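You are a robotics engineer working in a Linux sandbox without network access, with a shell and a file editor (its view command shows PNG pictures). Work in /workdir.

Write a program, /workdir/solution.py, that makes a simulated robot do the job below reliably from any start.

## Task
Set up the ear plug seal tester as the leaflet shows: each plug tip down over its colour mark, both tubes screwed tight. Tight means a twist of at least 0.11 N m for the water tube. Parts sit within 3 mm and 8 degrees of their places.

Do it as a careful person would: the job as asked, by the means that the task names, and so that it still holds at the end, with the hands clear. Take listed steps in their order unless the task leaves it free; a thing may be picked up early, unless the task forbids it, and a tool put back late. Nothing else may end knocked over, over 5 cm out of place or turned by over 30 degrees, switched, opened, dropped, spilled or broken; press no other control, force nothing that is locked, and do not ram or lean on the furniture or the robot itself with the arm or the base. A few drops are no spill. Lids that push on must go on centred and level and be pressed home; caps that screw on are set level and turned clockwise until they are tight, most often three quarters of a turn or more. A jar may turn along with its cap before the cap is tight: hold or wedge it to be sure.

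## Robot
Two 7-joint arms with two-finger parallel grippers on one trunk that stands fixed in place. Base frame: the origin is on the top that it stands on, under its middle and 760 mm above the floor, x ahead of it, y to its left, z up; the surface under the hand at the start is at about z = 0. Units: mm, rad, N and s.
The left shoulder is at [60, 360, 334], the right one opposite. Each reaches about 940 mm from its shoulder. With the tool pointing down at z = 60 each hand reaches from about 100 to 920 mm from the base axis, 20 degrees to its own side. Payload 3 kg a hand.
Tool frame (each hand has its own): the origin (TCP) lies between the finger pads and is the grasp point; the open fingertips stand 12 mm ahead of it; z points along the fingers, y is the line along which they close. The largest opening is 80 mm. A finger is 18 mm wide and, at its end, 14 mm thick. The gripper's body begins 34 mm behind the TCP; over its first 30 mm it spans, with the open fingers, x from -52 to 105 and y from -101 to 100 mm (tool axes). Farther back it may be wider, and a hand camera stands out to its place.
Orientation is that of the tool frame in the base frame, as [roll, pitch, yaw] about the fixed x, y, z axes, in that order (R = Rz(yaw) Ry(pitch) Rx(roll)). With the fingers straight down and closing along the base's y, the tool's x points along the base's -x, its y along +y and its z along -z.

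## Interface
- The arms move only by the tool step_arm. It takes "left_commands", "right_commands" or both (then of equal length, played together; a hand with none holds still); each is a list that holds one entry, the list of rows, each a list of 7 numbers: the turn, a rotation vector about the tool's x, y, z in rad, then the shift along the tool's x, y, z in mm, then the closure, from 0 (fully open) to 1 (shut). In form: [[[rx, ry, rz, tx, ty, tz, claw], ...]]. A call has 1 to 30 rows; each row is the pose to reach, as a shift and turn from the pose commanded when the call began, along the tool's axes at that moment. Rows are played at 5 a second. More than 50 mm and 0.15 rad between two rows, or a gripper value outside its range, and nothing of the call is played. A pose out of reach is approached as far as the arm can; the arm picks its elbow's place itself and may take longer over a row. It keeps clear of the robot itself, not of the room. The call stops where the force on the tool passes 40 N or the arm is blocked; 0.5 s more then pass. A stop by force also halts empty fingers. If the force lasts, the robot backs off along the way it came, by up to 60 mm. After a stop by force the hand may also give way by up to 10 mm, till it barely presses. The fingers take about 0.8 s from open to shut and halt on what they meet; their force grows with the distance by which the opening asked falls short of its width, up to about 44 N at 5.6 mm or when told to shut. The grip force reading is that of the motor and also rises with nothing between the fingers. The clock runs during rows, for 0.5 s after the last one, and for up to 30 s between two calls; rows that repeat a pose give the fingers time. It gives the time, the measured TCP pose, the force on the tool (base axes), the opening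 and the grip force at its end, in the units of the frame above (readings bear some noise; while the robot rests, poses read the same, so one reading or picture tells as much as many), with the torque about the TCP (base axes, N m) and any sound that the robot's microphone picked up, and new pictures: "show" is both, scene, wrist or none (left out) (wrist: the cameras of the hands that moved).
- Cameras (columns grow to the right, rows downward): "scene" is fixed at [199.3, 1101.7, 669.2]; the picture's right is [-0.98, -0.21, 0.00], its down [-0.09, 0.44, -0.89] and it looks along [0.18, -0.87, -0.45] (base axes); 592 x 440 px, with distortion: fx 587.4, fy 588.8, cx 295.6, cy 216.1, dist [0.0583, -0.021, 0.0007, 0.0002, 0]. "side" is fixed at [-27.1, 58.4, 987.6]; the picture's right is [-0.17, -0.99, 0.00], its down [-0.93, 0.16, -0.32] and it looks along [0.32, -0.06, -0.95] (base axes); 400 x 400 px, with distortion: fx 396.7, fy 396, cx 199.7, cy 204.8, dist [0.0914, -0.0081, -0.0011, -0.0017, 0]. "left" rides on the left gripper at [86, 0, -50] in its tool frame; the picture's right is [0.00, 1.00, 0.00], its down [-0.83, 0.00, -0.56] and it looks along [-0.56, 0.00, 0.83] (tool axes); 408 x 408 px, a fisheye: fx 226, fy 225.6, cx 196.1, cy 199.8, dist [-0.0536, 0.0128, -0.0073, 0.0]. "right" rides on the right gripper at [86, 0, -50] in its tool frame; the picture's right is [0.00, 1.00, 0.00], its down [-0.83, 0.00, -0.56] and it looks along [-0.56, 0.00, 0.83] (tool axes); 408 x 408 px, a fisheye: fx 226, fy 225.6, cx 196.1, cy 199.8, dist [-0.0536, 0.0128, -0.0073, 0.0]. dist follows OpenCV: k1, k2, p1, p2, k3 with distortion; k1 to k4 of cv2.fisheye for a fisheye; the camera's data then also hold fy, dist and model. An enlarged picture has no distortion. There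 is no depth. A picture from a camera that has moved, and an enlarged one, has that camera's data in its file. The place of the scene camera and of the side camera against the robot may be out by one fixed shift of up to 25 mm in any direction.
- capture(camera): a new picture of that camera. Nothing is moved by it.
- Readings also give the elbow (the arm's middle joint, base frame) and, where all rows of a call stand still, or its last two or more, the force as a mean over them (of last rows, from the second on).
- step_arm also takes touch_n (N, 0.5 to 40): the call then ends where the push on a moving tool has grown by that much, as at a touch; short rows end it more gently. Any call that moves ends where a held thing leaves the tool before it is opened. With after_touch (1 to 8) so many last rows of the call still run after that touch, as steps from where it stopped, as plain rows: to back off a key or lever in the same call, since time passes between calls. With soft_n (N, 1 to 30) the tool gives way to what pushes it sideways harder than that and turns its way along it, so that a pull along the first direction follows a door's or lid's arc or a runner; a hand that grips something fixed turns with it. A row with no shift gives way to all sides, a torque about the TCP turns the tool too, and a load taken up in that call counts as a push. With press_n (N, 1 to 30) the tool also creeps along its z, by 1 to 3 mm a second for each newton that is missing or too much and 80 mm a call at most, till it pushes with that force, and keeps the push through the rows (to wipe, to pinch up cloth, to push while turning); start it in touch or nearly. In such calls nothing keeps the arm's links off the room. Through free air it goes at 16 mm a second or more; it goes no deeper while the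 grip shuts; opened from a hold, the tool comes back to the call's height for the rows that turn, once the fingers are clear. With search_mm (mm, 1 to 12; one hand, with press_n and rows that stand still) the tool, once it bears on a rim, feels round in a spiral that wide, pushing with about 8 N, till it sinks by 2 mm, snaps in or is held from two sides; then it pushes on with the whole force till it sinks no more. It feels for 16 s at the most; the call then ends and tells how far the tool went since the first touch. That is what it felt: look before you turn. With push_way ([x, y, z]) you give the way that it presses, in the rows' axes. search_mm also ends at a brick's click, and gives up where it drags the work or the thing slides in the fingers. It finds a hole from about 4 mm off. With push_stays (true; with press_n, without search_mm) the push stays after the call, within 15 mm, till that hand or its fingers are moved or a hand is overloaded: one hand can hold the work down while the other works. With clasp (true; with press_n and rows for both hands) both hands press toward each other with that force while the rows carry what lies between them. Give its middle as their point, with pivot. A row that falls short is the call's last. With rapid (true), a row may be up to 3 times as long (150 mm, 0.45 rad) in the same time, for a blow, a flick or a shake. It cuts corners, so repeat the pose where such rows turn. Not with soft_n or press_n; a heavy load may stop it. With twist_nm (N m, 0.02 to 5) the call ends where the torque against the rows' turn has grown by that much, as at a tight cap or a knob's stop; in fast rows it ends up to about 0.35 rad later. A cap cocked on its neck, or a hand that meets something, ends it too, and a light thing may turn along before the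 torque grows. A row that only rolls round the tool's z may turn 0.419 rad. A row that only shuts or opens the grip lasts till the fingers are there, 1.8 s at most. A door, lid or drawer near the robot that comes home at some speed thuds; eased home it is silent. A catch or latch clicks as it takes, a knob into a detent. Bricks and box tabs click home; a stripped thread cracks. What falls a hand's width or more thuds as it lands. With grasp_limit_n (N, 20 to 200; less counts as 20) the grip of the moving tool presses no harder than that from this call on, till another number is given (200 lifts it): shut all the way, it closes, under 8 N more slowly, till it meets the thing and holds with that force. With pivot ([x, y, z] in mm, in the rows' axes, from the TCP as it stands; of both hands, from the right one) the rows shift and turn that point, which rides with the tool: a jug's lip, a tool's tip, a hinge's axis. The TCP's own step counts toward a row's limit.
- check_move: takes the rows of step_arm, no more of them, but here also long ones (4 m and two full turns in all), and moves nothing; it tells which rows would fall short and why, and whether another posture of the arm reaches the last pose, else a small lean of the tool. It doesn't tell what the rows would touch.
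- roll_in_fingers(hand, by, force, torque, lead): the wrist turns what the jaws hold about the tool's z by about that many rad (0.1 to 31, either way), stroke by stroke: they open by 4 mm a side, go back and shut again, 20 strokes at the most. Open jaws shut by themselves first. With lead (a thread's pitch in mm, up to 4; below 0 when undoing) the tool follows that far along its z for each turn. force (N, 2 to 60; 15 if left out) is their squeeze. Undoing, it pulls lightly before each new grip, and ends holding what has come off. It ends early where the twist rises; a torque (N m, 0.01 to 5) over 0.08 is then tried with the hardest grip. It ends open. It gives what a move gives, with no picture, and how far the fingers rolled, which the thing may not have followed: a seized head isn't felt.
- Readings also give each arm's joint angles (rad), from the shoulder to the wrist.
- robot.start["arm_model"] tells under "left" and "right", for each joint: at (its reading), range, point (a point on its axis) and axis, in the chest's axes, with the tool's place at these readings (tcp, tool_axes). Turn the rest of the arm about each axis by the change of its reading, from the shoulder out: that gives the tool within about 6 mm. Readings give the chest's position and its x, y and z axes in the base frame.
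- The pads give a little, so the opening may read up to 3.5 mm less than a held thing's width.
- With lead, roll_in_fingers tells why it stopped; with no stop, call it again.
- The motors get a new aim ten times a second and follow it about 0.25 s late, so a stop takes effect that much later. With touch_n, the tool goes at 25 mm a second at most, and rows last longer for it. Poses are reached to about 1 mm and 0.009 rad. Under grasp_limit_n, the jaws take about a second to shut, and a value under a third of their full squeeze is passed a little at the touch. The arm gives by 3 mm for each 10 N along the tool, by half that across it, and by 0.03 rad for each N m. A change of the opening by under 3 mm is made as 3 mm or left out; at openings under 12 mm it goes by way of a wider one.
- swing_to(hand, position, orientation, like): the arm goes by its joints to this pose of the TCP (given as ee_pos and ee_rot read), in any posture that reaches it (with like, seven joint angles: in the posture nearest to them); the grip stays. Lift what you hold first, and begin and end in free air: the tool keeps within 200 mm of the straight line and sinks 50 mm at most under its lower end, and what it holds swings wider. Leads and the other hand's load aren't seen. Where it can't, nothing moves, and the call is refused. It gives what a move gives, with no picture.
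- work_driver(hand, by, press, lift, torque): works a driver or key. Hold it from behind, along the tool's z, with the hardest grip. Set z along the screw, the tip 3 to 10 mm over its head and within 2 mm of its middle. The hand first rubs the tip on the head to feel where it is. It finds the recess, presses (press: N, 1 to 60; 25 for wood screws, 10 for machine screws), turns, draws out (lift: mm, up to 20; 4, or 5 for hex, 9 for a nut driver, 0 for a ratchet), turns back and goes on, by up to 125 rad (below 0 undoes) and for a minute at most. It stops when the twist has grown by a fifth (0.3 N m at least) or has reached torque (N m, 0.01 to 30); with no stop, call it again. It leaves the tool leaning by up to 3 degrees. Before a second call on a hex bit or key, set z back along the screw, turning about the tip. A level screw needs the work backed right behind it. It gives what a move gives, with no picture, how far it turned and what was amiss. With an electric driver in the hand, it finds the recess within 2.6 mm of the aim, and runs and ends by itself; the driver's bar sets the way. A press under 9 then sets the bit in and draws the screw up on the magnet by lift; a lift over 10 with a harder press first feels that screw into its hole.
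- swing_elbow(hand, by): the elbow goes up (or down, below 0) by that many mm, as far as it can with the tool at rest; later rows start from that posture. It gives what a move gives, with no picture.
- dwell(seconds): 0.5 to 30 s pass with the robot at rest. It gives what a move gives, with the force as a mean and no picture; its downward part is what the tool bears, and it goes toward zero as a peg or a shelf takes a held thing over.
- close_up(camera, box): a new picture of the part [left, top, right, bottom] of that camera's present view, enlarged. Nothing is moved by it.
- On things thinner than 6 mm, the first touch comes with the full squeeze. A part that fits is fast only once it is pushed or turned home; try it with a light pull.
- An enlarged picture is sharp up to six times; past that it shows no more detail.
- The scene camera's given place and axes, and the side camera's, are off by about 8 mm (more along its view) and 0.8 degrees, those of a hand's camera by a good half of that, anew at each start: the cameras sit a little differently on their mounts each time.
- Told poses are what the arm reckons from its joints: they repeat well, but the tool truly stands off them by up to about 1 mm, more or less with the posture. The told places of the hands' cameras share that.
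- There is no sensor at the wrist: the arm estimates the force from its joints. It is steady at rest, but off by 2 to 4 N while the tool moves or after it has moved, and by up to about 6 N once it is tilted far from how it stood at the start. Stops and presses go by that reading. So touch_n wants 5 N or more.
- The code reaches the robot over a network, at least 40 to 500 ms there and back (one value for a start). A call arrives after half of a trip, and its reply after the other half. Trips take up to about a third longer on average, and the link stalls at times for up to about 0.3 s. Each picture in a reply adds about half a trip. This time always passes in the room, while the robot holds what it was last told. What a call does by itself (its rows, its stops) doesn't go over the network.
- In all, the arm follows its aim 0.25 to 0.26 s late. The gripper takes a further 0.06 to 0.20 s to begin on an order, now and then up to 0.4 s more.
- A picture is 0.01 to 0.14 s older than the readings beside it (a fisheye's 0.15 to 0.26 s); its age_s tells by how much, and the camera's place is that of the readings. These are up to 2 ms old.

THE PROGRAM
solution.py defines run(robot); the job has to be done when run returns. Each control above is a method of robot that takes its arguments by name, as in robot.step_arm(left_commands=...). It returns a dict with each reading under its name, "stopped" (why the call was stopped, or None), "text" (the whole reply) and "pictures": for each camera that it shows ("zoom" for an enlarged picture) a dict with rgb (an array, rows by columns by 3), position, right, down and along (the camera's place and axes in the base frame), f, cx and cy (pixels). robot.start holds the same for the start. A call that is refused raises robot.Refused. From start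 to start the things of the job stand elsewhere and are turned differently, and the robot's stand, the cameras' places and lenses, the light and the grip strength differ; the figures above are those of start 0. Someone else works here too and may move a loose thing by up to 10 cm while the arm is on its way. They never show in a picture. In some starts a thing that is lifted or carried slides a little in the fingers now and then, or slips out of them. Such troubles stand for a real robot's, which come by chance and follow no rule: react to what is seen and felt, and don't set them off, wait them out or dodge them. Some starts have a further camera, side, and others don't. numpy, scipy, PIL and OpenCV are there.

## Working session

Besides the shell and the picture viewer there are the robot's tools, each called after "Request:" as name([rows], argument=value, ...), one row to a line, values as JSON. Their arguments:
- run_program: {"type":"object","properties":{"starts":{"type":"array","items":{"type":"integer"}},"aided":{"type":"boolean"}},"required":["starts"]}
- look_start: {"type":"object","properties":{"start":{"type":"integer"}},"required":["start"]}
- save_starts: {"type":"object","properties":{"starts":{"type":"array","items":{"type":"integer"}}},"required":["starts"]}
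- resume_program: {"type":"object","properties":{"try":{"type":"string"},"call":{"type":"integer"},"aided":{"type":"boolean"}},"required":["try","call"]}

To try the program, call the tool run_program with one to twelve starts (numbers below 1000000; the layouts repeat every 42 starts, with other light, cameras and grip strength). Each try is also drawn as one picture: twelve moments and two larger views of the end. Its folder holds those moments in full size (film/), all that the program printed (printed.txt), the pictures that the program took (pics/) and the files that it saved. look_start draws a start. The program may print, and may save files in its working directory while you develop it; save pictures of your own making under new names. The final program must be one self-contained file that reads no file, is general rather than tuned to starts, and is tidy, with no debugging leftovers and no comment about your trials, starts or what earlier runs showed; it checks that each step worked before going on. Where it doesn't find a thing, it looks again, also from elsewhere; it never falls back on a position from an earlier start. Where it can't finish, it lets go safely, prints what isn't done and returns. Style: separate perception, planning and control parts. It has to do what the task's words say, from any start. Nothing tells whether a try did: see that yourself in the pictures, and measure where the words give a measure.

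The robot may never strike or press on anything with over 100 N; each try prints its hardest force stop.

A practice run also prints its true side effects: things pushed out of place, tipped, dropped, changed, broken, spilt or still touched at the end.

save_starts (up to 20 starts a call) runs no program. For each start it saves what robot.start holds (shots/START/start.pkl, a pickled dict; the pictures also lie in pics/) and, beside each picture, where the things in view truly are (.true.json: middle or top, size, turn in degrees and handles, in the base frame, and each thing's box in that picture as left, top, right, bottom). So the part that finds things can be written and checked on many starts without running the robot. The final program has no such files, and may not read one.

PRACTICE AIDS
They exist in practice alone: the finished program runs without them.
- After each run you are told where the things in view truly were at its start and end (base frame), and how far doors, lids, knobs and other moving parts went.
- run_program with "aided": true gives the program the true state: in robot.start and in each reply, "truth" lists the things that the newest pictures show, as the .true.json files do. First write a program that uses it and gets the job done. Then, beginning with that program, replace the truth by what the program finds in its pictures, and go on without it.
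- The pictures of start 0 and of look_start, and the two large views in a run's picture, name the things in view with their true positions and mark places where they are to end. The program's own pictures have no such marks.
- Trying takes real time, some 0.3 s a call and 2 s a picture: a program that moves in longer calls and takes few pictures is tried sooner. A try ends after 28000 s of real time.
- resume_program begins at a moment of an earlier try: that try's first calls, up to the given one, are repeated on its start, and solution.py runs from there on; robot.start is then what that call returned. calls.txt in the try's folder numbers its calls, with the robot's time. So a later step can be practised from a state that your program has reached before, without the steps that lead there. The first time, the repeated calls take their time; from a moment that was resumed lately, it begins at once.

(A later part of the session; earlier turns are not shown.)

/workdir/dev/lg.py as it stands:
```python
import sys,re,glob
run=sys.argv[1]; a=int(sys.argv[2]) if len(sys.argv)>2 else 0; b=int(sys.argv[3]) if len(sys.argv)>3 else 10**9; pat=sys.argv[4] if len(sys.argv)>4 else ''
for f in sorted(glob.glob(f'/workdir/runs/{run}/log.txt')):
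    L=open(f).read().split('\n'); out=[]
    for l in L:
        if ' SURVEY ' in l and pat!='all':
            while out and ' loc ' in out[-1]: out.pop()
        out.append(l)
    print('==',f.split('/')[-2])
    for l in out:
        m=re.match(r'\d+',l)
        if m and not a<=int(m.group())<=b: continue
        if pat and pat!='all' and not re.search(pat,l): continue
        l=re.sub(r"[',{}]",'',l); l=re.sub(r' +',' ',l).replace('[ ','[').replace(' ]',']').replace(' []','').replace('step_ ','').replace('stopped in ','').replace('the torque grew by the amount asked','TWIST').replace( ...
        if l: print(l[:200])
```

Request:
run_program(starts=[254806,854618,901539,220056,649761,144548], aided=true)

```text
start 254806: the program ran to its end; ended at 901 s after 597 calls; force stops 0; side effects: none; picture: runs/030_start254806/film.png
truly, at the start (base frame, mm): tester deck middle [315.0, 295.0, 27.0], turned 89.0 degrees; drip cup middle [246.0, 354.0, 29.0], turned -2.0 degrees; model ear canal middle [379.0, 54.0, 24.0], turned -71.0 degrees; test ear plug middle [225.0, -119.0, 24.0], turned -25.0 degrees; drip cup middle [160.0, 74.0, 29.0], turned 90.0 degrees; model ear canal middle [262.0, -311.0, 15.0], turned 38.0 degrees; test ear plug middle [222.0, -213.0, 24.0], turned -162.0 degrees; water tube middle [308.0, -101.0, 46.0], turned 155.0 degrees; water tube middle [303.0, -241.0, 46.0], turned 117.0 degrees; tester leaflet middle [510.0, 185.0, 133.0], turned -90.0 degrees; usb plug middle [490.0, -376.0, 47.0], turned -154.0 degrees; laptop power plug middle [413.0, -418.0, 78.0], turned -154.0 degrees; ear plug case lid middle [603.0, -87.0, 28.0], turned to 26.0 degrees (shut 0.0, open 170.0); right mouse button middle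 [398.0, -354.0, 25.0], slid to -0.0 (shut 0.0, open 1.0); computer mouse middle [424.0, -351.0, 17.0], turned -141.0 degrees; mouse wheel middle [405.0, -366.0, 24.0], turned to -0.0 degrees (shut 0.0, open 360.0)
truly, at the end (base frame, mm): tester deck middle [247.0, 50.0, 77.0], turned 90.0 degrees; drip cup middle [247.0, 84.0, 38.0], turned -136.0 degrees; model ear canal middle [247.0, 84.0, 82.0], turned 26.0 degrees; test ear plug middle [247.0, 84.0, 95.0], turned -11.0 degrees; drip cup middle [247.0, 16.0, 38.0], turned 117.0 degrees; model ear canal middle [247.0, 16.0, 82.0], turned 68.0 degrees; test ear plug middle [247.0, 16.0, 95.0], turned -132.0 degrees; water tube middle [247.0, 84.0, 114.0], turned 109.0 degrees; water tube middle [247.0, 16.0, 114.0], turned 147.0 degrees; camera swivel arm middle [256.0, -535.0, 383.0], turned to -0.0 degrees (shut -90.0, open 90.0); camera head middle [253.0, -546.0, 386.0], turned to -0.0 degrees (shut -45.0, open 45.0); pocket camera middle [250.0, -551.0, 334.0], turned -112.0 degrees; small camera plug middle [277.0, -562.0, 299.0], turned -112.0 degrees; mobile phone middle [203.0, -605.0, 324.0], turned -112.0 degrees; table tripod middle [251.0, -528.0, 182.0], turned -90.0 degrees
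truly, parts that move: ear plug case lid turns from 0 (shut) to 170 (open) degrees: 26 at the start, 26 to 26 on the way, 26 at the end; right mouse button slides from 0 (shut) to 1 (open) mm: -0 at the start, -0 to -0 on the way, -0 at the end; mouse wheel turns from 0 (shut) to 360 (open) degrees: -0 at the start, -0 to -0 on the way, -0 at the end; slash key slides from 0 (shut) to 1 (open) mm: -0 at the start, -0 to -0 on the way, -0 at the end; right key slides from 0 (shut) to 1 (open) mm: -0 at the start, -0 to -0 on the way, -0 at the end; left mouse button slides from 0 (shut) to 1 (open) mm: -0 at the start, -0 to -0 on the way, -0 at the end; laptop power button slides from 0 (shut) to 1 (open) mm: -0 at the start, -0 to -0 on the way, -0 at the end; enter key slides from 0 (shut) to 1 (open) mm: -0 at the start, -0 to -0 on the way, -0 at the end
Setback: the drip cup slipped out of the fingers.
The water tube bore twists of 0.34 and 0.39 N m.
The water tube bore twists of 0.19 and 0.35 N m.
The tester is set up.
t 901 wall 1176 pics 153

start 854618: the program ran to its end; ended at 1158 s after 730 calls; force stops 0; side effects: none; picture: runs/030_start854618/film.png
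truly, at the start (base frame, mm): tester deck middle [255.0, 331.0, 22.0], turned 162.0 degrees; drip cup middle [167.0, -4.0, 29.0], turned -175.0 degrees; model ear canal middle [340.0, -163.0, 24.0], turned 16.0 degrees; test ear plug middle [309.0, -255.0, 24.0], turned -70.0 degrees; drip cup middle [300.0, 235.0, 29.0], turned -45.0 degrees; model ear canal middle [131.0, -89.0, 11.0], turned 107.0 degrees; test ear plug middle [242.0, -226.0, 24.0], turned 88.0 degrees; water tube middle [451.0, -140.0, 37.0], turned -4.0 degrees; water tube middle [77.0, -245.0, 18.0], turned 82.0 degrees; sheet of notes middle [680.0, -398.0, 0.0], its own corners [[507.0, -365.0, 0.0], [691.0, -574.0, 0.0], [853.0, -431.0, 0.0], [668.0, -222.0, 1.0]], 100% lying open; ballpoint pen middle [640.0, -381.0, 5.0], turned 3.0 degrees; pen button middle [579.0, -385.0, 5.0], slid to -0.0 (shut 0.0, open 5.0); folded shot list middle [757.0, -464.0, 1.0], its own corners [[846.0, -457.0, 1.0], [846.0, -457.0, 1.0], [731.0, -550.0, 1.0], [731.0, -550.0, 1.0]], 53% lying open; usb plug middle [490.0, -426.0, 47.0], turned -154.0 degrees; right key middle [502.0, -481.0, 58.0], slid to -0.0 (shut 0.0, open 1.0); down key middle [510.0, -498.0, 58.0], slid to -0.0 (shut 0.0, open 1.0)
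truly, at the end (base frame, mm): tester deck middle [247.0, 0.0, 77.0], turned -90.0 degrees; drip cup middle [247.0, 34.0, 38.0], turned -131.0 degrees; model ear canal middle [248.0, 34.0, 82.0], turned 16.0 degrees; test ear plug middle [247.0, 34.0, 95.0], turned -16.0 degrees; drip cup middle [248.0, -34.0, 38.0], turned -109.0 degrees; model ear canal middle [247.0, -34.0, 82.0], turned 127.0 degrees; test ear plug middle [247.0, -34.0, 95.0], turned 153.0 degrees; water tube middle [247.0, 34.0, 114.0], turned -4.0 degrees; water tube middle [247.0, -34.0, 114.0], turned 113.0 degrees; camera swivel arm middle [256.0, -585.0, 383.0], turned to -0.0 degrees (shut -90.0, open 90.0); camera head middle [253.0, -595.0, 386.0], turned to -0.0 degrees (shut -45.0, open 45.0); pocket camera middle [250.0, -601.0, 334.0], turned -112.0 degrees; small camera plug middle [277.0, -612.0, 299.0], turned -112.0 degrees; mobile phone middle [203.0, -654.0, 324.0], turned -112.0 degrees; table tripod middle [251.0, -577.0, 182.0], turned -90.0 degrees
truly, parts that move: pen button slides from 0 (shut) to 5 (open) mm: -0 at the start, -0 to -0 on the way, -0 at the end; right key slides from 0 (shut) to 1 (open) mm: -0 at the start, -0 to -0 on the way, -0 at the end; down key slides from 0 (shut) to 1 (open) mm: -0 at the start, -0 to -0 on the way, -0 at the end; ear plug case lid turns from 0 (shut) to 170 (open) degrees: 26 at the start, 26 to 26 on the way, 26 at the end; right mouse button slides from 0 (shut) to 1 (open) mm: -0 at the start, -0 to -0 on the way, -0 at the end; left mouse button slides from 0 (shut) to 1 (open) mm: -0 at the start, -0 to -0 on the way, -0 at the end; mouse wheel turns from 0 (shut) to 360 (open) degrees: -0 at the start, -0 to -0 on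 the way, -0 at the end; camera swivel arm turns from -90 (shut) to 90 (open) degrees: -0 at the start, -0 to -0 on the way, -0 at the end
Setback: the drip cup slipped out of the fingers.
The water tube bore twists of 0.25 and 0.18 N m.
Setback: no water tube was found within reach.
Setback: the water tube slipped out of the fingers.
The water tube bore twists of 0.22 and 0.44 N m.
The tester is set up.
t 1158 wall 1503 pics 201

start 901539: the program ran to its end; ended at 1148 s after 609 calls; force stops 0; side effects: none; picture: runs/030_start901539/film.png
truly, at the start (base frame, mm): tester deck middle [323.0, 363.0, 17.0], turned 6.0 degrees; drip cup middle [292.0, 243.0, 29.0], turned -47.0 degrees; model ear canal middle [423.0, 122.0, 24.0], turned -91.0 degrees; test ear plug middle [195.0, -76.0, 15.0], turned 135.0 degrees; drip cup middle [192.0, 149.0, 25.0], turned 32.0 degrees; model ear canal middle [333.0, -279.0, 24.0], turned -119.0 degrees; test ear plug middle [216.0, -233.0, 15.0], turned -136.0 degrees; water tube middle [440.0, -186.0, 46.0], turned 25.0 degrees; water tube middle [516.0, -276.0, 18.0], turned -107.0 degrees; tester leaflet middle [560.0, 135.0, 133.0], turned -90.0 degrees; ear plug case lid middle [653.0, -137.0, 28.0], turned to 26.0 degrees (shut 0.0, open 170.0); ear plug case middle [655.0, -136.0, 8.0], turned -73.0 degrees; usb plug middle [540.0, -426.0, 47.0], turned -154.0 degrees; right mouse button middle [448.0, -404.0, 25.0], slid to -0.0 (shut 0.0, open 1.0); computer mouse middle [474.0, -401.0, 17.0], turned -141.0 degrees; laptop power plug middle [463.0, -468.0, 78.0], turned -154.0 degrees
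truly, at the end (base frame, mm): tester deck middle [297.0, 0.0, 77.0], turned 89.0 degrees; drip cup middle [297.0, 34.0, 38.0], turned 178.0 degrees; model ear canal middle [298.0, 34.0, 82.0], turned -86.0 degrees; test ear plug middle [298.0, 34.0, 95.0], turned 62.0 degrees; drip cup middle [297.0, -34.0, 38.0], turned 15.0 degrees; model ear canal middle [297.0, -34.0, 82.0], turned -149.0 degrees; test ear plug middle [297.0, -34.0, 95.0], turned 109.0 degrees; water tube middle [297.0, 34.0, 114.0], turned 10.0 degrees; water tube middle [297.0, -34.0, 114.0], turned 149.0 degrees; camera swivel arm middle [306.0, -585.0, 383.0], turned to -0.0 degrees (shut -90.0, open 90.0); camera head middle [303.0, -596.0, 386.0], turned to -0.0 degrees (shut -45.0, open 45.0); pocket camera middle [300.0, -601.0, 334.0], turned -112.0 degrees; mobile phone middle [253.0, -655.0, 324.0], turned -112.0 degrees; table tripod middle [301.0, -578.0, 182.0], turned -90.0 degrees
truly, parts that move: ear plug case lid turns from 0 (shut) to 170 (open) degrees: 26 at the start, 26 to 26 on the way, 26 at the end; right mouse button slides from 0 (shut) to 1 (open) mm: -0 at the start, -0 to -0 on the way, -0 at the end; mouse wheel turns from 0 (shut) to 360 (open) degrees: -0 at the start, -0 to -0 on the way, -0 at the end; left mouse button slides from 0 (shut) to 1 (open) mm: -0 at the start, -0 to -0 on the way, -0 at the end; camera swivel arm turns from -90 (shut) to 90 (open) degrees: -0 at the start, -0 to -0 on the way, -0 at the end; camera head turns from -45 (shut) to 45 (open) degrees: -0 at the start, -0 to -0 on the way, -0 at the end
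Setback: the ear canal is no longer where it was.
The water tube bore twists of 0.18 and 0.20 N m.
The water tube bore twists of 0.19 and 0.47 N m.
The tester is set up.
t 1148 wall 1436 pics 161

start 220056: the program ran to its end; ended at 1020 s after 1170 calls; force stops 0; side effects: none; picture: runs/030_start220056/film.png
truly, at the start (base frame, mm): tester deck middle [373.0, 259.0, 27.0], turned 90.0 degrees; drip cup middle [285.0, 297.0, 29.0], turned 169.0 degrees; model ear canal middle [302.0, -225.0, 24.0], turned -179.0 degrees; test ear plug middle [323.0, -343.0, 24.0], turned -64.0 degrees; drip cup middle [315.0, 367.0, 24.0], turned -1.0 degrees; model ear canal middle [192.0, -220.0, 15.0], turned 158.0 degrees; test ear plug middle [218.0, -5.0, 24.0], turned -152.0 degrees; water tube middle [381.0, -127.0, 46.0], turned 176.0 degrees; water tube middle [240.0, -316.0, 46.0], turned -102.0 degrees; tester leaflet middle [560.0, 135.0, 133.0], turned -90.0 degrees; ear plug case lid middle [653.0, -137.0, 28.0], turned to 26.0 degrees (shut 0.0, open 170.0); ear plug case middle [655.0, -136.0, 8.0], turned -73.0 degrees; three-flange ear plug middle [709.0, -181.0, 6.0], turned 68.0 degrees; three-flange ear plug middle [687.0, -71.0, 6.0], turned -67.0 degrees; usb plug middle [540.0, -426.0, 47.0], turned -154.0 degrees; blue parts board middle [325.0, 0.0, 14.0], turned -90.0 degrees
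truly, at the end (base frame, mm): tester deck middle [373.0, 259.0, 27.0], turned 90.0 degrees; drip cup middle [123.0, 272.0, 18.0], turned -40.0 degrees; model ear canal middle [302.0, -225.0, 24.0], turned -179.0 degrees; test ear plug middle [323.0, -343.0, 24.0], turned -64.0 degrees; drip cup middle [297.0, 34.0, 38.0], turned 45.0 degrees; model ear canal middle [192.0, -220.0, 15.0], turned 158.0 degrees; test ear plug middle [218.0, -5.0, 24.0], turned -152.0 degrees; water tube middle [381.0, -127.0, 46.0], turned 176.0 degrees; water tube middle [240.0, -316.0, 46.0], turned -102.0 degrees; camera swivel arm middle [306.0, -585.0, 383.0], turned to -0.0 degrees (shut -90.0, open 90.0); camera head middle [303.0, -596.0, 386.0], turned to -0.0 degrees (shut -45.0, open 45.0); pocket camera middle [300.0, -601.0, 334.0], turned -112.0 degrees; mobile phone middle [253.0, -655.0, 324.0], turned -112.0 degrees; table tripod middle [301.0, -578.0, 182.0], turned -90.0 degrees
truly, parts that move: ear plug case lid turns from 0 (shut) to 170 (open) degrees: 26 at the start, 26 to 26 on the way, 26 at the end; camera swivel arm turns from -90 (shut) to 90 (open) degrees: -0 at the start, -0 to -0 on the way, -0 at the end; camera head turns from -45 (shut) to 45 (open) degrees: -0 at the start, -0 to -0 on the way, -0 at the end; right mouse button slides from 0 (shut) to 1 (open) mm: -0 at the start, -0 to -0 on the way, -0 at the end; mouse wheel turns from 0 (shut) to 360 (open) degrees: -0 at the start, -0 to -0 on the way, -0 at the end; left mouse button slides from 0 (shut) to 1 (open) mm: -0 at the start, -0 to -0 on the way, -0 at the end
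Setback: the drip cup slipped out of the fingers.
Setback: the drip cup slipped out of the fingers.
Setback: the fingers missed the drip cup.
Setback: no drip cup was found within reach.
Setback: no drip cup was found within reach.
Setback: no drip cup was found within reach.
Setback: no drip cup was found within reach.
Setback: no drip cup was found within reach.
Setback: no drip cup was found within reach.
Setback: no drip cup was found within reach.
Setback: no drip cup was found within reach.
Setback: no drip cup was found within reach.
Setback: no drip cup was found within reach.
Setback: no drip cup was found within reach.
Setback: no drip cup was found within reach.
Setback: no drip cup was found within reach.
Setback: no drip cup was found within reach.
Setback: no drip cup was found within reach.
Not fitted: drip cup, deck, ear canal, ear canal, yellow plug, black plug, water tube, water tube.
t 1020 wall 1862 pics 579

start 649761: the program ran to its end; ended at 765 s after 456 calls; force stops 0; side effects: none; picture: runs/030_start649761/film.png
truly, at the start (base frame, mm): tester deck middle [381.0, 230.0, 27.0], turned -90.0 degrees; drip cup middle [223.0, 279.0, 29.0], turned 28.0 degrees; model ear canal middle [371.0, -137.0, 24.0], turned -88.0 degrees; test ear plug middle [256.0, -317.0, 24.0], turned -173.0 degrees; drip cup middle [251.0, 198.0, 29.0], turned -73.0 degrees; model ear canal middle [211.0, -97.0, 24.0], turned 106.0 degrees; test ear plug middle [351.0, -269.0, 24.0], turned 93.0 degrees; water tube middle [397.0, 39.0, 46.0], turned 71.0 degrees; water tube middle [300.0, -308.0, 46.0], turned -172.0 degrees; tester leaflet middle [560.0, 135.0, 133.0], turned -90.0 degrees; camera cable middle [414.0, -531.0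, 132.0]; laptop power plug middle [463.0, -468.0, 78.0], turned -154.0 degrees; slash key middle [502.0, -505.0, 78.0], slid to -0.0 (shut 0.0, open 1.0); laptop power button middle [470.0, -524.0, 91.0], slid to -0.0 (shut 0.0, open 1.0); usb plug middle [540.0, -426.0, 47.0], turned -154.0 degrees; enter key middle [521.0, -502.0, 71.0], slid to -0.0 (shut 0.0, open 1.0)
truly, at the end (base frame, mm): tester deck middle [297.0, 0.0, 77.0], turned -91.0 degrees; drip cup middle [297.0, -34.0, 38.0], turned -93.0 degrees; model ear canal middle [298.0, 34.0, 82.0], turned -28.0 degrees; test ear plug middle [298.0, 34.0, 95.0], turned -131.0 degrees; drip cup middle [297.0, 34.0, 38.0], turned 92.0 degrees; model ear canal middle [297.0, -34.0, 82.0], turned -179.0 degrees; test ear plug middle [297.0, -34.0, 95.0], turned 110.0 degrees; water tube middle [297.0, -34.0, 114.0], turned -36.0 degrees; water tube middle [297.0, 34.0, 114.0], turned -172.0 degrees; camera swivel arm middle [306.0, -585.0, 383.0], turned to -0.0 degrees (shut -90.0, open 90.0); camera head middle [303.0, -595.0, 386.0], turned to -0.0 degrees (shut -45.0, open 45.0); pocket camera middle [300.0, -601.0, 334.0], turned -112.0 degrees; mobile phone middle [253.0, -654.0, 324.0], turned -112.0 degrees; table tripod middle [301.0, -577.0, 182.0], turned -90.0 degrees
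truly, parts that move: slash key slides from 0 (shut) to 1 (open) mm: -0 at the start, -0 to -0 on the way, -0 at the end; laptop power button slides from 0 (shut) to 1 (open) mm: -0 at the start, -0 to -0 on the way, -0 at the end; enter key slides from 0 (shut) to 1 (open) mm: -0 at the start, -0 to -0 on the way, -0 at the end; laptop lid turns from 0 (shut) to 135 (open) degrees: 113.5 at the start, 113.5 to 113.5 on the way, 113.5 at the end; delete key slides from 0 (shut) to 1 (open) mm: -0 at the start, -0 to -0 on the way, -0 at the end; ear plug case lid turns from 0 (shut) to 170 (open) degrees: 26 at the start, 26 to 26 on the way, 26 at the end; right mouse button slides from 0 (shut) to 1 (open) mm: -0 at the start, -0 to -0 on the way, -0 at the end; mouse wheel turns from 0 (shut) to 360 (open) degrees: -0 at the start, -0 to -0 on the way, -0 at the end
The water tube bore twists of 0.54 and 0.38 N m.
The water tube bore twists of 0.18 and 0.19 N m.
The tester is set up.
t 765 wall 906 pics 116

start 144548: the program ran to its end; ended at 1214 s after 711 calls; force stops 0; side effects: none; picture: runs/030_start144548/film.png
truly, at the start (base frame, mm): tester deck middle [331.0, 280.0, 27.0], turned -90.0 degrees; drip cup middle [262.0, 385.0, 29.0], turned 130.0 degrees; model ear canal middle [353.0, -67.0, 24.0], turned 102.0 degrees; test ear plug middle [410.0, -232.0, 6.0], turned 79.0 degrees; drip cup middle [156.0, 208.0, 29.0], turned 112.0 degrees; model ear canal middle [292.0, -223.0, 24.0], turned -61.0 degrees; test ear plug middle [170.0, 131.0, 24.0], turned 133.0 degrees; water tube middle [443.0, -113.0, 37.0], turned -82.0 degrees; water tube middle [277.0, -379.0, 18.0], turned 13.0 degrees; tester leaflet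 middle [510.0, 185.0, 133.0], turned -90.0 degrees; ear plug case lid middle [603.0, -87.0, 28.0], turned to 26.0 degrees (shut 0.0, open 170.0); three-flange ear plug middle [659.0, -131.0, 6.0], turned 68.0 degrees; ear plug case middle [606.0, -86.0, 8.0], turned -73.0 degrees; three-flange ear plug middle [637.0, -21.0, 6.0], turned -67.0 degrees; ballpoint pen middle [640.0, -331.0, 5.0], turned 3.0 degrees; sheet of notes middle [680.0, -348.0, 0.0], its own corners [[507.0, -315.0, 0.0], [691.0, -524.0, 0.0], [853.0, -381.0, 0.0], [668.0, -172.0, 1.0]], 100% lying open
truly, at the end (base frame, mm): tester deck middle [247.0, 50.0, 77.0], turned -91.0 degrees; drip cup middle [248.0, 16.0, 38.0], turned 115.0 degrees; model ear canal middle [248.0, 84.0, 82.0], turned -163.0 degrees; test ear plug middle [248.0, 84.0, 95.0], turned -115.0 degrees; drip cup middle [248.0, 85.0, 38.0], turned -171.0 degrees; model ear canal middle [247.0, 16.0, 82.0], turned -90.0 degrees; test ear plug middle [248.0, 16.0, 95.0], turned 73.0 degrees; water tube middle [248.0, 84.0, 114.0], turned -98.0 degrees; water tube middle [247.0, 16.0, 114.0], turned -150.0 degrees; camera swivel arm middle [256.0, -535.0, 383.0], turned to -0.0 degrees (shut -90.0, open 90.0); camera head middle [253.0, -545.0, 386.0], turned to -0.0 degrees (shut -45.0, open 45.0); pocket camera middle [250.0, -551.0, 334.0], turned -112.0 degrees; small camera plug middle [277.0, -562.0, 299.0], turned -112.0 degrees; mobile phone middle [203.0, -604.0, 324.0], turned -112.0 degrees; table tripod middle [251.0, -527.0, 182.0], turned -90.0 degrees
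truly, parts that move: ear plug case lid turns from 0 (shut) to 170 (open) degrees: 26 at the start, 26 to 26 on the way, 26 at the end; right mouse button slides from 0 (shut) to 1 (open) mm: -0 at the start, -0 to -0 on the way, -0 at the end; mouse wheel turns from 0 (shut) to 360 (open) degrees: -0 at the start, -0 to -0 on the way, -0 at the end; left mouse button slides from 0 (shut) to 1 (open) mm: -0 at the start, -0 to -0 on the way, -0 at the end; right key slides from 0 (shut) to 1 (open) mm: -0 at the start, -0 to -0 on the way, -0 at the end; laptop power button slides from 0 (shut) to 1 (open) mm: -0 at the start, -0 to -0 on the way, -0 at the end; camera swivel arm turns from -90 (shut) to 90 (open) degrees: -0 at the start, -0 to -0 on the way, -0 at the end; camera head turns from -45 (shut) to 45 (open) degrees: -0 at the start, -0 to -0 on the way, -0 at the end
Setback: the ear canal is no longer where it was.
The water tube bore twists of 0.53 and 0.35 N m.
Setback: the arm found no clear way.
The water tube bore twists of 0.20 and 0.51 N m.
The tester is set up.
t 1214 wall 1565 pics 164
```

```bash
cd /workdir/dev; export OMP_NUM_THREADS=1; python lg.py '030_start220056' 0 330 all > ../tmp/o.txt; grep -v "loc \(tube\|canal\|deck\|yellow\|black\)\|tester" ../tmp/o.txt | sed -n '8,100p' | cut -c1-230
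```

```text
61 53 PLAN right cup final lean -0 [0. 0. 34.] open 54 cost 0.4/1.0 cpu 2
67 70 loc cup [285.5 297.5 28.8] t0 r0.59 | err [0.5 0.5 -0.2] t0 #36
69 73 loc cup [285.6 297.5 28.6] t0 r0.47 | err [0.6 0.5 -0.4] t0 #37
69 73 PLAN right cup final lean -0 [0. 0. 34.] open 54 cost -1.0/-0.3 cpu 0
73 79 r grip: 30 [286.6 297.3 42.3] [-1.9 1.3 -0.3] [-0.03 -0.14 0.1] 34.8 q7 -0.28
76 86 swing r [302.6 67.7 134.6] [0.0 0.6 -1.1] [0.02 -0.05 -0.16] 0.0 q7 -2.80 [stopped: the held thing left the tool]
76 86 SETBACK the cup slipped out of the fingers
82 97 seat cup [293.2 34.9 42.1] t7 r0.24 | err [161.2 -235.1 24.1] t90 #39
113 115 loc cup [130.7 269.5 17.6] t90 r0.53 | err [-0.3 0.5 -0.4] t90 #65
114 115 loc cup [315. 368. 23.] t18 r0.42 | err [-0. 1. -1.] t18 #66
114 115 SURVEY 9/9 cpu 11
114 115 PLAN right cup [262.7 165. 9.] lean -26 [0. 0. 34.] open 54 cost 0.4/3.9 cpu 5
120 135 loc cup [315.4 368.3 23.6] t18 r0.58 | err [0.4 1.3 -0.4] t18 #67
122 138 loc cup [315.5 368.3 23.7] t18 r0.57 | err [0.5 1.3 -0.3] t18 #68
122 138 PLAN right cup [262.7 165. 9.] lean -26 [0. 0. 34.] open 54 cost -1.0/2.5 cpu 1
126 146 r grip: 30 [314.9 372.3 37.2] [-1.3 1.1 0.5] [0.06 -0.06 0.04] 35.6 q7 -0.34
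132 154 held cup [262.8 165.6 117.4] t0 r0.55 | err [0.8 0.6 -0.6] t1 #69
135 160 held cup [263.1 165. 38.5] t0 r0.64 | err [1.1 1. -0.5] t1 #70
137 163 r touch_n: 6 [262.2 164.9 43.0] [-0.7 1.3 0.4] [-0.07 -0.11 0.01] 35.6 q7 -0.13 [row 5: TOUCH]
139 166 PLAN right cup final lean -0 [0. 0. 34.] open 54 cost 0.3/0.7 cpu 1
145 175 loc cup [262.1 163.2 28.9] t0 r0.63 | err [0.1 -0.8 -0.1] t0 #71
147 178 loc cup [262.1 163. 28.7] t0 r0.54 | err [0.1 -1. -0.3] t0 #72
147 178 PLAN right cup final lean -0 [0. 0. 34.] open 54 cost -1.0/-0.5 cpu 0
151 184 r grip: 30 [262.1 163.0 42.8] [0.0 0.3 0.3] [0.17 0.16 0.21] 35.6 q7 1.44
153 188 r [261.4 162.3 131.9] [-0.9 1.0 -1.0] [-0.21 -0.23 0.09] 6.4 q7 1.45 [row 6: the held thing left the tool]
153 188 SETBACK the cup slipped out of the fingers
159 195 seat cup [290.6 32.3 45.9] t7 r0.22 | err [28.6 -132.7 16.9] t0 #74
191 215 loc cup [128.5 269. 17.6] t90 r0.52 | err [0.5 1. -0.4] t90 #101
192 215 loc cup [261.7 165.6 29.] t0 r0.38 | err [-0.3 0.6 -0.] t0 #102
192 215 SURVEY 9/9 cpu 11
192 215 PLAN right cup final lean -0 [0. 0. 39.] open 54 cost 0.4/1.2 cpu 2
198 230 loc cup [262.5 165.3 28.8] t0 r0.63 | err [0.5 0.3 -0.2] t0 #103
200 234 loc cup [262.5 165.3 29.] t0 r0.53 | err [0.5 0.3 -0.] t0 #104
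200 234 PLAN right cup final lean -0 [0. 0. 34.] open 54 cost -1.0/0.1 cpu 0
204 240 r grip: 30 [262.0 165.3 42.9] [-0.7 1.4 -0.3] [0.0 -0.15 0.07] 35.6 q7 -0.10
211 248 held cup [297.8 35.1 117.9] t1 r0.47 | err [0.8 1.1 -0.1] t0 #106
215 254 held cup [297.4 34.6 52.8] t0 r0.59 | err [0.4 0.6 -0.2] t1 #108
217 257 r touch_n: 6 [296.8 33.8 52.1] [-1.6 1.1 -0.3] [0.17 -0.24 0.01] 35.6 q7 -1.26 [row 6: TOUCH]
218 259 r press_n: 6 [297.1 34.1 52.0] [-2.3 -0.5 5.2] [0.14 -0.04 -0.01] 35.6 q7 -1.26
223 263 seat cup [297.5 34.7 38.1] t0 r0.65 | err [0.5 0.7 0.1] t0 #110
224 263 CHECK ots body; short by 221.0 mm and 0.367 rad; no clear posture reaches the last pose from here; it does with the tool turned by [0.0 0.454 0.262] rad about the base axes)
225 263 CHECK ots body; short by 221.0 mm and 0.367 rad; no clear posture reaches the last pose from here; it does with the tool turned by [0.0 0.454 0.262] rad about the base axes)
226 263 CHECK ots body; short by 225.0 mm and 0.454 rad; no clear posture reaches the last pose from here; it does with the tool turned by [0.07 0.209 0.14] rad about the base axes)
227 263 CHECK s body; short by 156.0 mm and 0.436 rad; no clear posture reaches the last pose from here; it does with the tool turned by [-0.017 0.175 0.192] rad about the base axes)
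228 263 CHECK s body; short by 156.0 mm and 0.436 rad; no clear posture reaches the last pose from here; it does with the tool turned by [-0.017 0.175 0.192] rad about the base axes)
229 263 CHECK s body; short by 153.0 mm and 0.436 rad; no clear posture reaches the last pose from here; it does with the tool turned by [-0.017 0.175 0.192] rad about the base axes)
230 263 CHECK s body; short by 153.0 mm and 0.436 rad; no clear posture reaches the last pose from here; it does with the tool turned by [-0.017 0.175 0.192] rad about the base axes)
231 263 CHECK s body; short by 222.0 mm and 0.541 rad; no clear posture reaches the last pose from here; it does with the tool turned by [0.209 -0.035 -0.14] rad about the base axes)
232 263 CHECK s body; short by 217.0 mm and 0.541 rad; no clear posture reaches the last pose from here; it does with the tool turned by [0.209 -0.035 -0.14] rad about the base axes)
233 263 CHECK s body; short by 221.0 mm and 0.541 rad; no clear posture reaches the last pose from here; it does with the tool turned by [0.209 -0.035 -0.14] rad about the base axes)
234 263 CHECK ots body; short by 219.0 mm and 0.367 rad; no clear posture reaches the last pose from here; it does with the tool turned by [0.0 0.227 0.122] rad about the base axes)
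235 263 CHECK ots body; short by 219.0 mm and 0.367 rad; no clear posture reaches the last pose from here; it does with the tool turned by [0.0 0.227 0.122] rad about the base axes)
236 263 CHECK s body; short by 218.0 mm and 0.541 rad; no clear posture reaches the last pose from here; it does with the tool turned by [0.209 -0.035 -0.14] rad about the base axes)
237 263 CHECK ots body; short by 225.0 mm and 0.454 rad; no clear posture reaches the last pose from here; it does with the tool turned by [0.07 0.209 0.14] rad about the base axes)
238 263 CHECK ots body; short by 223.0 mm and 0.454 rad; no clear posture reaches the last pose from here; it does with the tool turned by [0.07 0.209 0.14] rad about the base axes)
239 263 CHECK ots body; short by 218.0 mm and 0.367 rad; no clear posture reaches the last pose from here; it does with the tool turned by [0.0 0.227 0.122] rad about the base axes)
240 263 CHECK ots body; short by 218.0 mm and 0.367 rad; no clear posture reaches the last pose from here; it does with the tool turned by [0.0 0.227 0.122] rad about the base axes)
241 263 CHECK ots body; short by 226.0 mm and 0.471 rad; no clear posture reaches the last pose from here; it does with the tool turned by [0.07 0.209 0.14] rad about the base axes)
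242 263 CHECK s body; short by 220.0 mm and 0.436 rad; no clear posture reaches the last pose from here; it does with the tool turned by [0.454 0.017 -0.262] rad about the base axes)
243 263 CHECK oulder); short by 186.0 mm and 0.524 rad; no clear posture reaches the last pose from here; it does with the tool turned by [0.017 0.209 0.157] rad about the base axes)
244 263 CHECK oulder); short by 186.0 mm and 0.524 rad; no clear posture reaches the last pose from here; it does with the tool turned by [0.017 0.209 0.157] rad about the base axes)
245 263 CHECK houlder); short by 293.0 mm and 0.82 rad; no clear posture reaches the last pose from here; it does with the tool turned by [-0.157 0.14 0.157] rad about the base axes)
246 263 CHECK houlder); short by 293.0 mm and 0.82 rad; no clear posture reaches the last pose from here; it does with the tool turned by [-0.157 0.14 0.157] rad about the base axes)
247 263 CHECK s body; short by 149.0 mm and 0.419 rad; no clear posture reaches the last pose from here; it does with the tool turned by [-0.017 0.175 0.192] rad about the base axes)
248 263 CHECK s body; short by 149.0 mm and 0.419 rad; no clear posture reaches the last pose from here; it does with the tool turned by [-0.017 0.175 0.192] rad about the base axes)
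249 263 CHECK s body; short by 215.0 mm and 0.524 rad; no clear posture reaches the last pose from here; it does with the tool turned by [0.209 -0.035 -0.14] rad about the base axes)
250 263 CHECK s body; short by 214.0 mm and 0.524 rad; no clear posture reaches the last pose from here; it does with the tool turned by [0.209 -0.035 -0.14] rad about the base axes)
251 263 CHECK bots body; short by 15.0 mm and 0.157 rad; no clear posture reaches the last pose from here; it does with the tool turned by [0.157 0.209 0.0] rad about the base axes)
252 263 CHECK bots body; short by 15.0 mm and 0.157 rad; no clear posture reaches the last pose from here; it does with the tool turned by [0.157 0.209 0.0] rad about the base axes)
253 263 CHECK bots body; short by 16.0 mm and 0.175 rad; no clear posture reaches the last pose from here; it does with the tool turned by [0.07 0.209 0.14] rad about the base axes)
254 263 CHECK ots body; short by 9.0 mm and 0.017 rad; no clear posture reaches the last pose from here; it does with the tool turned by [0.052 0.244 0.087] rad about the base axes)
255 263 CHECK every row is in reach
256 263 CHECK ts body; short by 6.0 mm and 0.052 rad; no clear posture reaches the last pose from here; it does with the tool turned by [-0.017 0.175 0.192] rad about the base axes)
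257 263 CHECK ts body; short by 6.0 mm and 0.052 rad; no clear posture reaches the last pose from here; it does with the tool turned by [-0.017 0.175 0.192] rad about the base axes)
258 263 CHECK every row is in reach
259 263 CHECK ts body; short by 6.0 mm and 0.052 rad; no clear posture reaches the last pose from here; it does with the tool turned by [-0.017 0.175 0.192] rad about the base axes)
260 263 CHECK ts body; short by 6.0 mm and 0.052 rad; no clear posture reaches the last pose from here; it does with the tool turned by [-0.017 0.175 0.192] rad about the base axes)
261 263 CHECK ots body; short by 11.0 mm and 0.105 rad; no clear posture reaches the last pose from here; it does with the tool turned by [0.122 0.175 0.14] rad about the base axes)
262 263 CHECK every row is in reach
263 263 CHECK ots body; short by 11.0 mm and 0.105 rad; no clear posture reaches the last pose from here; it does with the tool turned by [0.122 0.175 0.14] rad about the base axes)
264 263 CHECK bots body; short by 6.0 mm and 0.052 rad; no clear posture reaches the last pose from here; it does with the tool turned by [0.122 0.175 0.14] rad about the base axes)
265 263 CHECK robots body; short by 13.0 mm and 0.14 rad; no clear posture reaches the last pose from here; it does with the tool turned by [0.0 0.227 0.14] rad about the base axes)
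266 263 CHECK robots body; short by 13.0 mm and 0.14 rad; no clear posture reaches the last pose from here; it does with the tool turned by [0.0 0.227 0.14] rad about the base axes)
267 263 CHECK ts body; short by 9.0 mm and 0.017 rad; no clear posture reaches the last pose from here; it does with the tool turned by [-0.017 0.244 0.087] rad about the base axes)
268 263 CHECK ts body; short by 9.0 mm and 0.017 rad; no clear posture reaches the last pose from here; it does with the tool turned by [-0.017 0.244 0.087] rad about the base axes)
269 263 CHECK bots body; short by 6.0 mm and 0.052 rad; no clear posture reaches the last pose from here; it does with the tool turned by [0.122 0.175 0.14] rad about the base axes)
270 263 CHECK bots body; short by 19.0 mm and 0.192 rad; no clear posture reaches the last pose from here; it does with the tool turned by [0.07 0.209 0.14] rad about the base axes)
271 263 CHECK obots body; short by 13.0 mm and 0.14 rad; no clear posture reaches the last pose from here; it does with the tool turned by [0.07 0.209 0.14] rad about the base axes)
272 263 CHECK obots body; short by 5.0 mm and 0.0 rad; no clear posture reaches the last pose from here; it does with the tool turned by [0.052 0.244 0.087] rad about the base axes)
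273 263 CHECK obots body; short by 11.0 mm and 0.122 rad; no clear posture reaches the last pose from here; it does with the tool turned by [0.0 0.227 0.14] rad about the base axes)
274 263 CHECK obots body; short by 11.0 mm and 0.122 rad; no clear posture reaches the last pose from here; it does with the tool turned by [0.0 0.227 0.14] rad about the base axes)
275 263 CHECK bots body; short by 11.0 mm and 0.105 rad; no clear posture reaches the last pose from here; it does with the tool turned by [0.07 0.209 0.14] rad about the base axes)
276 263 CHECK every row is in reach
```

```bash
cd /workdir/dev; cat src/40_kin.py
```

```text
# ======================================================================================
# Planning
# ======================================================================================

SELF_CLEARANCE = 28.0


def hand_solids(gap):
    """The gripper in its tool frame: fingers, body, side box, camera and its stalk."""
    solids = []
    for side in (-1, 1):
        solids.append(block((-9, 9), side * (gap / 2 + np.array([0, 14])), (-10, 12), spacing=6))
        solids.append(block((-10.5, 10.5), side * (gap / 2 + np.array([7, 24])), (-35, -8)))
    return solids + [
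        block((-22, 22), (-102, 102), (-150, -34), spacing=24, pad=2),
        block((-53, -22), (-18, 18), (-84, -35), spacing=18, pad=2),
        Solid(shift([88, 0, -67]) @ turn(Y, -0.6), [15, 15, 14], spacing=15, pad=3),
        block((22, 80), (-8, 8), (-100, -66), spacing=35, pad=2)]


class Space:
    """What one arm has to keep clear of: solids, the other arm, and a floor, which is the table top.

    The hand keeps further off the other arm than the links do, as the robot demands.
    """

    def __init__(self, solids, other_arm=(), floor=0.0):
        self.floor = floor
        self.solids = solids + [solid.padded(SELF_CLEARANCE) for solid in other_arm]
        self.leeway = SELF_CLEARANCE * (np.arange(len(self.solids)) >= len(solids))[:, None]
        self.frames = inverse(np.array([solid.pose for solid in self.solids]))
        self.half, self.rounded, self.pad = (np.array([[getattr(solid, name)] for solid in self.solids])
                                             for name in ("half", "rounded", "pad"))

    def distances(self, points):
        """From each solid (rows) to each of the points (columns)."""
        return surface_distance(apply(self.frames, points), self.half, self.rounded) - self.pad

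    def distance(self, points):
        """How far points on the arm's links stay from everything."""
        gaps = self.distances(points.reshape(-1, 3)) + self.leeway
        return np.minimum(gaps.min(0).reshape(points.shape[:-1]), points[..., 2] - self.floor)

    def clearance(self, body, poses, enough=20.0):
        """How far solids that ride on a frame stay from everything, at each pose of that frame."""
        out, back = np.full(len(poses), enough), inverse(poses)
        for piece in body:
            points = apply(poses, piece.points())
            out = np.minimum(out, points[..., 2].min(1) - piece.pad - self.floor)
            close = self.distances(spot(poses, spot(piece.pose))) < norm(piece.half) + piece.pad + enough
            for index in np.flatnonzero(close.any(1)):
                solid, which = self.solids[index], close[index] & (out > -8)
                if which.any():
                    gaps = solid.distance(points[which]).min(1) - piece.pad
                    if np.median(solid.half) < 30 and gaps.min() < 30:
                        gaps = np.minimum(gaps, piece.distance(apply(back[which], solid.points())).min(1) - solid.pad)
                    out[which] = np.minimum(out[which], gaps)
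        return out


def signed_angle(axis, a, b):
    return np.arctan2(np.cross(a, b) @ axis, np.sum(a * b, -1) - (a @ axis) * (b @ axis))


def two_turns(first, second, a, b, branch):
    """Angles about two square axes, the second applied first, that take direction a to b."""
    a, b = np.broadcast_arrays(unit(a), unit(b))
    u, v = b @ first, a @ second
    rest = 1 - u * u - v * v
    w = branch * np.sqrt(np.where(rest > 0, rest, np.nan))
    between = np.stack([u, v, w], -1) @ np.array([first, second, np.cross(first, second)])
    return signed_angle(first, between, b), signed_angle(second, a, between)


class Chain:
    """One arm's kinematics and the balls that cover its links."""

    def __init__(self, model, chest):
        self.at, self.limits = np.array(model["at"]), np.array(model["range"])
        self.points = apply(chest, np.array(model["point"]))
        self.axes = unit(np.array(model["axis"]) @ chest[:3, :3].T)
        tool = shift(model["tcp"])
        tool[:3, :3] = Rotation.from_matrix(np.array(model["tool_axes"]).T).as_matrix()
        self.tool_at = chest @ tool
        shoulder, _, upper, elbow, wrist, _, flange = self.points
        forearm = self.axes[4] * np.sign(self.axes[4] @ (wrist - elbow))
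        balls = [(2, shoulder + f * (upper - shoulder), 62) for f in (0.35, 0.6, 0.85)]
        balls += [(3, elbow + d * self.axes[3], 62) for d in (-50, 50)]
        balls += [(4, wrist - d * forearm, 60) for d in (290, 220, 0)]
        balls += [(4, wrist - d * forearm + 75 * self.axes[5], 52) for d in (150, 75, 0)]
        balls += [(5, flange - d * self.tool_at[:3, 2], 52) for d in (147, 92, 37)]
        self.ball_links, self.ball_centres, self.radii = (np.array(column) for column in zip(*balls))

    def joint(self, index, change):
        return turn(self.axes[index], change, self.points[index])

    def links(self, joints):
        moves = [self.joint(i, joints[..., i] - self.at[i]) for i in range(7)]
        return list(itertools.accumulate(moves, np.matmul))

    def tool(self, joints):
        return self.links(joints)[-1] @ self.tool_at

    def balls(self, joints):
        links = self.links(joints)
        return np.stack([spot(links[i], c) for i, c in zip(self.ball_links, self.ball_centres)], -2)

    def pedestal(self):
        x, y, z = self.points[0]
        column = [drum(radius, (0, top), (x, y), pad=2) for radius, top in ((73, 35), (68, 70), (64, 105), (60, z))]
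        return column + [block((x - 155, x + 17), (y - 95, y + 95), (0, 16), pad=1),
                         block((x - 155, x + 8), (y - 84, y + 84), (0, 100), pad=2)]

    def solids(self, joints):
        """The moving links, as obstacles for the other arm."""
        shoulder = Solid(shift(self.points[0]) @ turn(self.axes[0], joints[0]), [0, 70, 30], pad=64)
        return [shoulder] + [Solid(shift(c), [0, 0, 0], pad=r + 10) for c, r in zip(self.balls(joints), self.radii)]

    def postures(self, pose, last=None):
        """Joint angles that reach a pose, for each of many angles of the last joint."""
        last = np.linspace(*self.limits[6], 64) if last is None else last
        shoulder, elbow, wrist = self.points[[0, 3, 4]]
        rest = pose @ inverse(self.tool_at) @ self.joint(6, self.at[6] - last)
        upper, lower = shoulder - elbow, wrist - elbow
        reach = norm(spot(rest, wrist) - shoulder)
        cosine = (upper @ upper + lower @ lower - reach ** 2) / (2 * norm(upper) * norm(lower))
        bend = signed_angle(self.axes[3], lower, upper)
        q4 = bend - np.sign(bend) * np.arccos(np.where(np.abs(cosine) < 1, cosine, np.nan))
        found = []
        for wrist_branch, shoulder_branch in itertools.product((-1, 1), repeat=2):
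            q5, q6 = two_turns(self.axes[4], self.axes[5], spot(inverse(rest), shoulder) - wrist,
                               spot(self.joint(3, -q4), shoulder) - wrist, wrist_branch)
            ball = (rest @ self.joint(5, -q6) @ self.joint(4, -q5) @ self.joint(3, -q4))[:, :3, :3]
            q1, q2 = two_turns(self.axes[0], self.axes[1], self.axes[2], ball @ self.axes[2], shoulder_branch)
            twist = (self.joint(1, -q2) @ self.joint(0, -q1))[:, :3, :3] @ ball
            q3 = signed_angle(self.axes[2], self.axes[1], twist @ self.axes[1])
            found.append(np.stack([q1, q2, q3, q4, q5, q6, last - self.at[6]], -1) + self.at)
        found = np.concatenate(found)
        found = found[np.isfinite(found).all(1)]
        middle = self.limits.mean(1)
        found = (found - middle + np.pi) % (2 * np.pi) - np.pi + middle
        return found[self.slack(found).min(1) > 0.04]

    def follow(self, joints, pose):
        """The posture that the arm slides into when its tool goes straight to a pose, or None."""
        for _ in range(40):
            links = np.array(self.links(joints))
            tool = links[-1] @ self.tool_at
            error = np.r_[to_step(pose @ inverse(tool))[:3], (spot(pose) - spot(tool)) / 300]
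            if norm(error) < 1e-3:
                return joints if self.slack(joints).min() > 0 else None
            axes = np.einsum("nij,nj->ni", links[:, :3, :3], self.axes)
            arms = spot(tool) - np.einsum("nij,nj->ni", links[:, :3, :3], self.points) - spot(links)
            jacobian = np.c_[axes, np.cross(axes, arms) / 300]
            step = jacobian @ np.linalg.solve(jacobian.T @ jacobian + 1e-3 * np.eye(6), error)
            joints = joints + step * min(1, 0.2 / norm(step))
        return None

    def slack(self, joints):
        """How far each joint is from its end; the stretched elbow counts as an end."""
        low = np.maximum(self.limits[:, 0], [-9, -9, -9, 0.68, -9, -9, -9])
        return np.minimum(joints - low, self.limits[:, 1] - joints)

    def strain(self, joints):
        """Low for postures with the elbow up and all joints far from their ends."""
        near_end = np.maximum(0, 1 - self.slack(joints) / 0.35)
        awkward = ramp(np.abs(joints[..., [1, 3, 4]]), np.array([1.1, 2.8, 1.8]), np.array([1.5, 3.0, 2.6]))
        return 2.0 * (near_end ** 2).sum(-1) + 3.0 * awkward.sum(-1) + np.square(joints[..., [2, 4]]) @ [0.5, 0.15]


class Router:
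    """Finds clear postures and joint paths for one arm and what rides on its tool."""

    def __init__(self, chain, space, body):
        self.chain, self.space, self.body = chain, space, body

    def link_clearance(self, joints):
        gaps = self.space.distance(self.chain.balls(joints)) - self.chain.radii
        return gaps[..., 1:].min(-1)

    def posture(self, pose, near=None):
        """The easiest clear posture for a pose, or None, and its cost."""
        found = self.chain.postures(pose)
        cost = self.chain.strain(found) + (0 if near is None else 0.15 * norm(found - near))
        best = np.argsort(cost)[:30]
        best = best[self.link_clearance(found[best]) > 12]
        return (found[best[0]], cost[best[0]]) if len(best) else (None, np.inf)

    def can_slide(self, joints, pose):
        reached = self.chain.follow(joints, pose)
        return reached is not None and self.link_clearance(reached) > 12

    def is_clear(self, a, b):
        """Whether the straight joint path keeps a margin that grows with the distance from its ends."""
        joints = np.linspace(a, b, 4 + int(norm(b - a) / 0.04))
        if self.link_clearance(joints)[1:-1].min() < min(10, *self.link_clearance(joints[[0, -1]]) - 2):
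            return False
        poses = self.chain.tool(joints)
        gaps = self.space.clearance(self.body, poses)
        way = np.r_[0, np.cumsum(norm(np.diff(spot(poses), axis=0)))]
        need = np.minimum(np.minimum(gaps[0] + 0.1 * way, gaps[-1] + 0.1 * (way[-1] - way)) - 3, 14)
        return bool((gaps >= need).all())

    def route(self, start, goal, barred=()):
        """Postures from start to goal with clear straight paths between them, or None."""
        nodes = [start, goal]
        for joints in (start, goal, (start + goal) / 2):
            for rise in (50, 120, 220, 330):
                found = self.chain.postures(shift(rise * Z) @ self.chain.tool(joints))
                nodes += list(found[np.argsort(norm(found - joints))[:1]])
            nodes += [np.array([joints[0] + joints[2], lean, 0, bend, 0, np.pi - bend - lean, joints[6]])
                      for lean, bend in ((-0.6, 2.6), (-0.5, 2.1))]
        detours = np.linspace(start, goal, 60) + np.random.default_rng(len(barred)).normal(0, 0.3, (60, 7))
        route = self.search(np.array(nodes), barred)
        route = self.search(np.r_[nodes, detours], barred) if route is None else route
        return None if route is None else [start] + [end for leg in zip(route, route[1:]) for end in self.pieces(*leg)]

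    def pieces(self, a, b):
        """The ends of the pieces of a joint path, each so nearly straight that the robot takes no way of its own."""
        track = spot(self.chain.tool(np.linspace(a, b, 15)))
        bulge = norm(track - np.linspace(track[0], track[-1], 15)).max()
        if bulge < 150 and track[[0, -1], 2].min() - track[:, 2].min() < 30:
            return [b]
        return self.pieces(a, (a + b) / 2) + self.pieces((a + b) / 2, b)

    def search(self, nodes, barred):
        """The shortest clear way from the first to the second of some postures, by way of the others, or None."""
        usable = (self.space.clearance(self.body, self.chain.tool(nodes)) > 16) & (self.chain.slack(nodes).min(1) > 0)
        usable[:2] = True
        nodes = nodes[usable]
        queue, reached = [(0.0, 0.0, [0])], set()
        while queue:
            _, length, path = heapq.heappop(queue)
            here = path[-1]
            if here in reached:
                continue
            if len(path) > 1:
                leg = nodes[path[-2:]]
                if any(np.abs(leg - b).max() < 0.1 for b in barred) or not self.is_clear(*leg):
                    continue
            if here == 1:
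                return nodes[path]
            reached.add(here)
            for other in set(range(len(nodes))) - reached:
                onward = length + 0.2 + norm(nodes[other] - nodes[here])
                heapq.heappush(queue, (onward + norm(nodes[1] - nodes[other]), onward, path + [other]))
        return None
```

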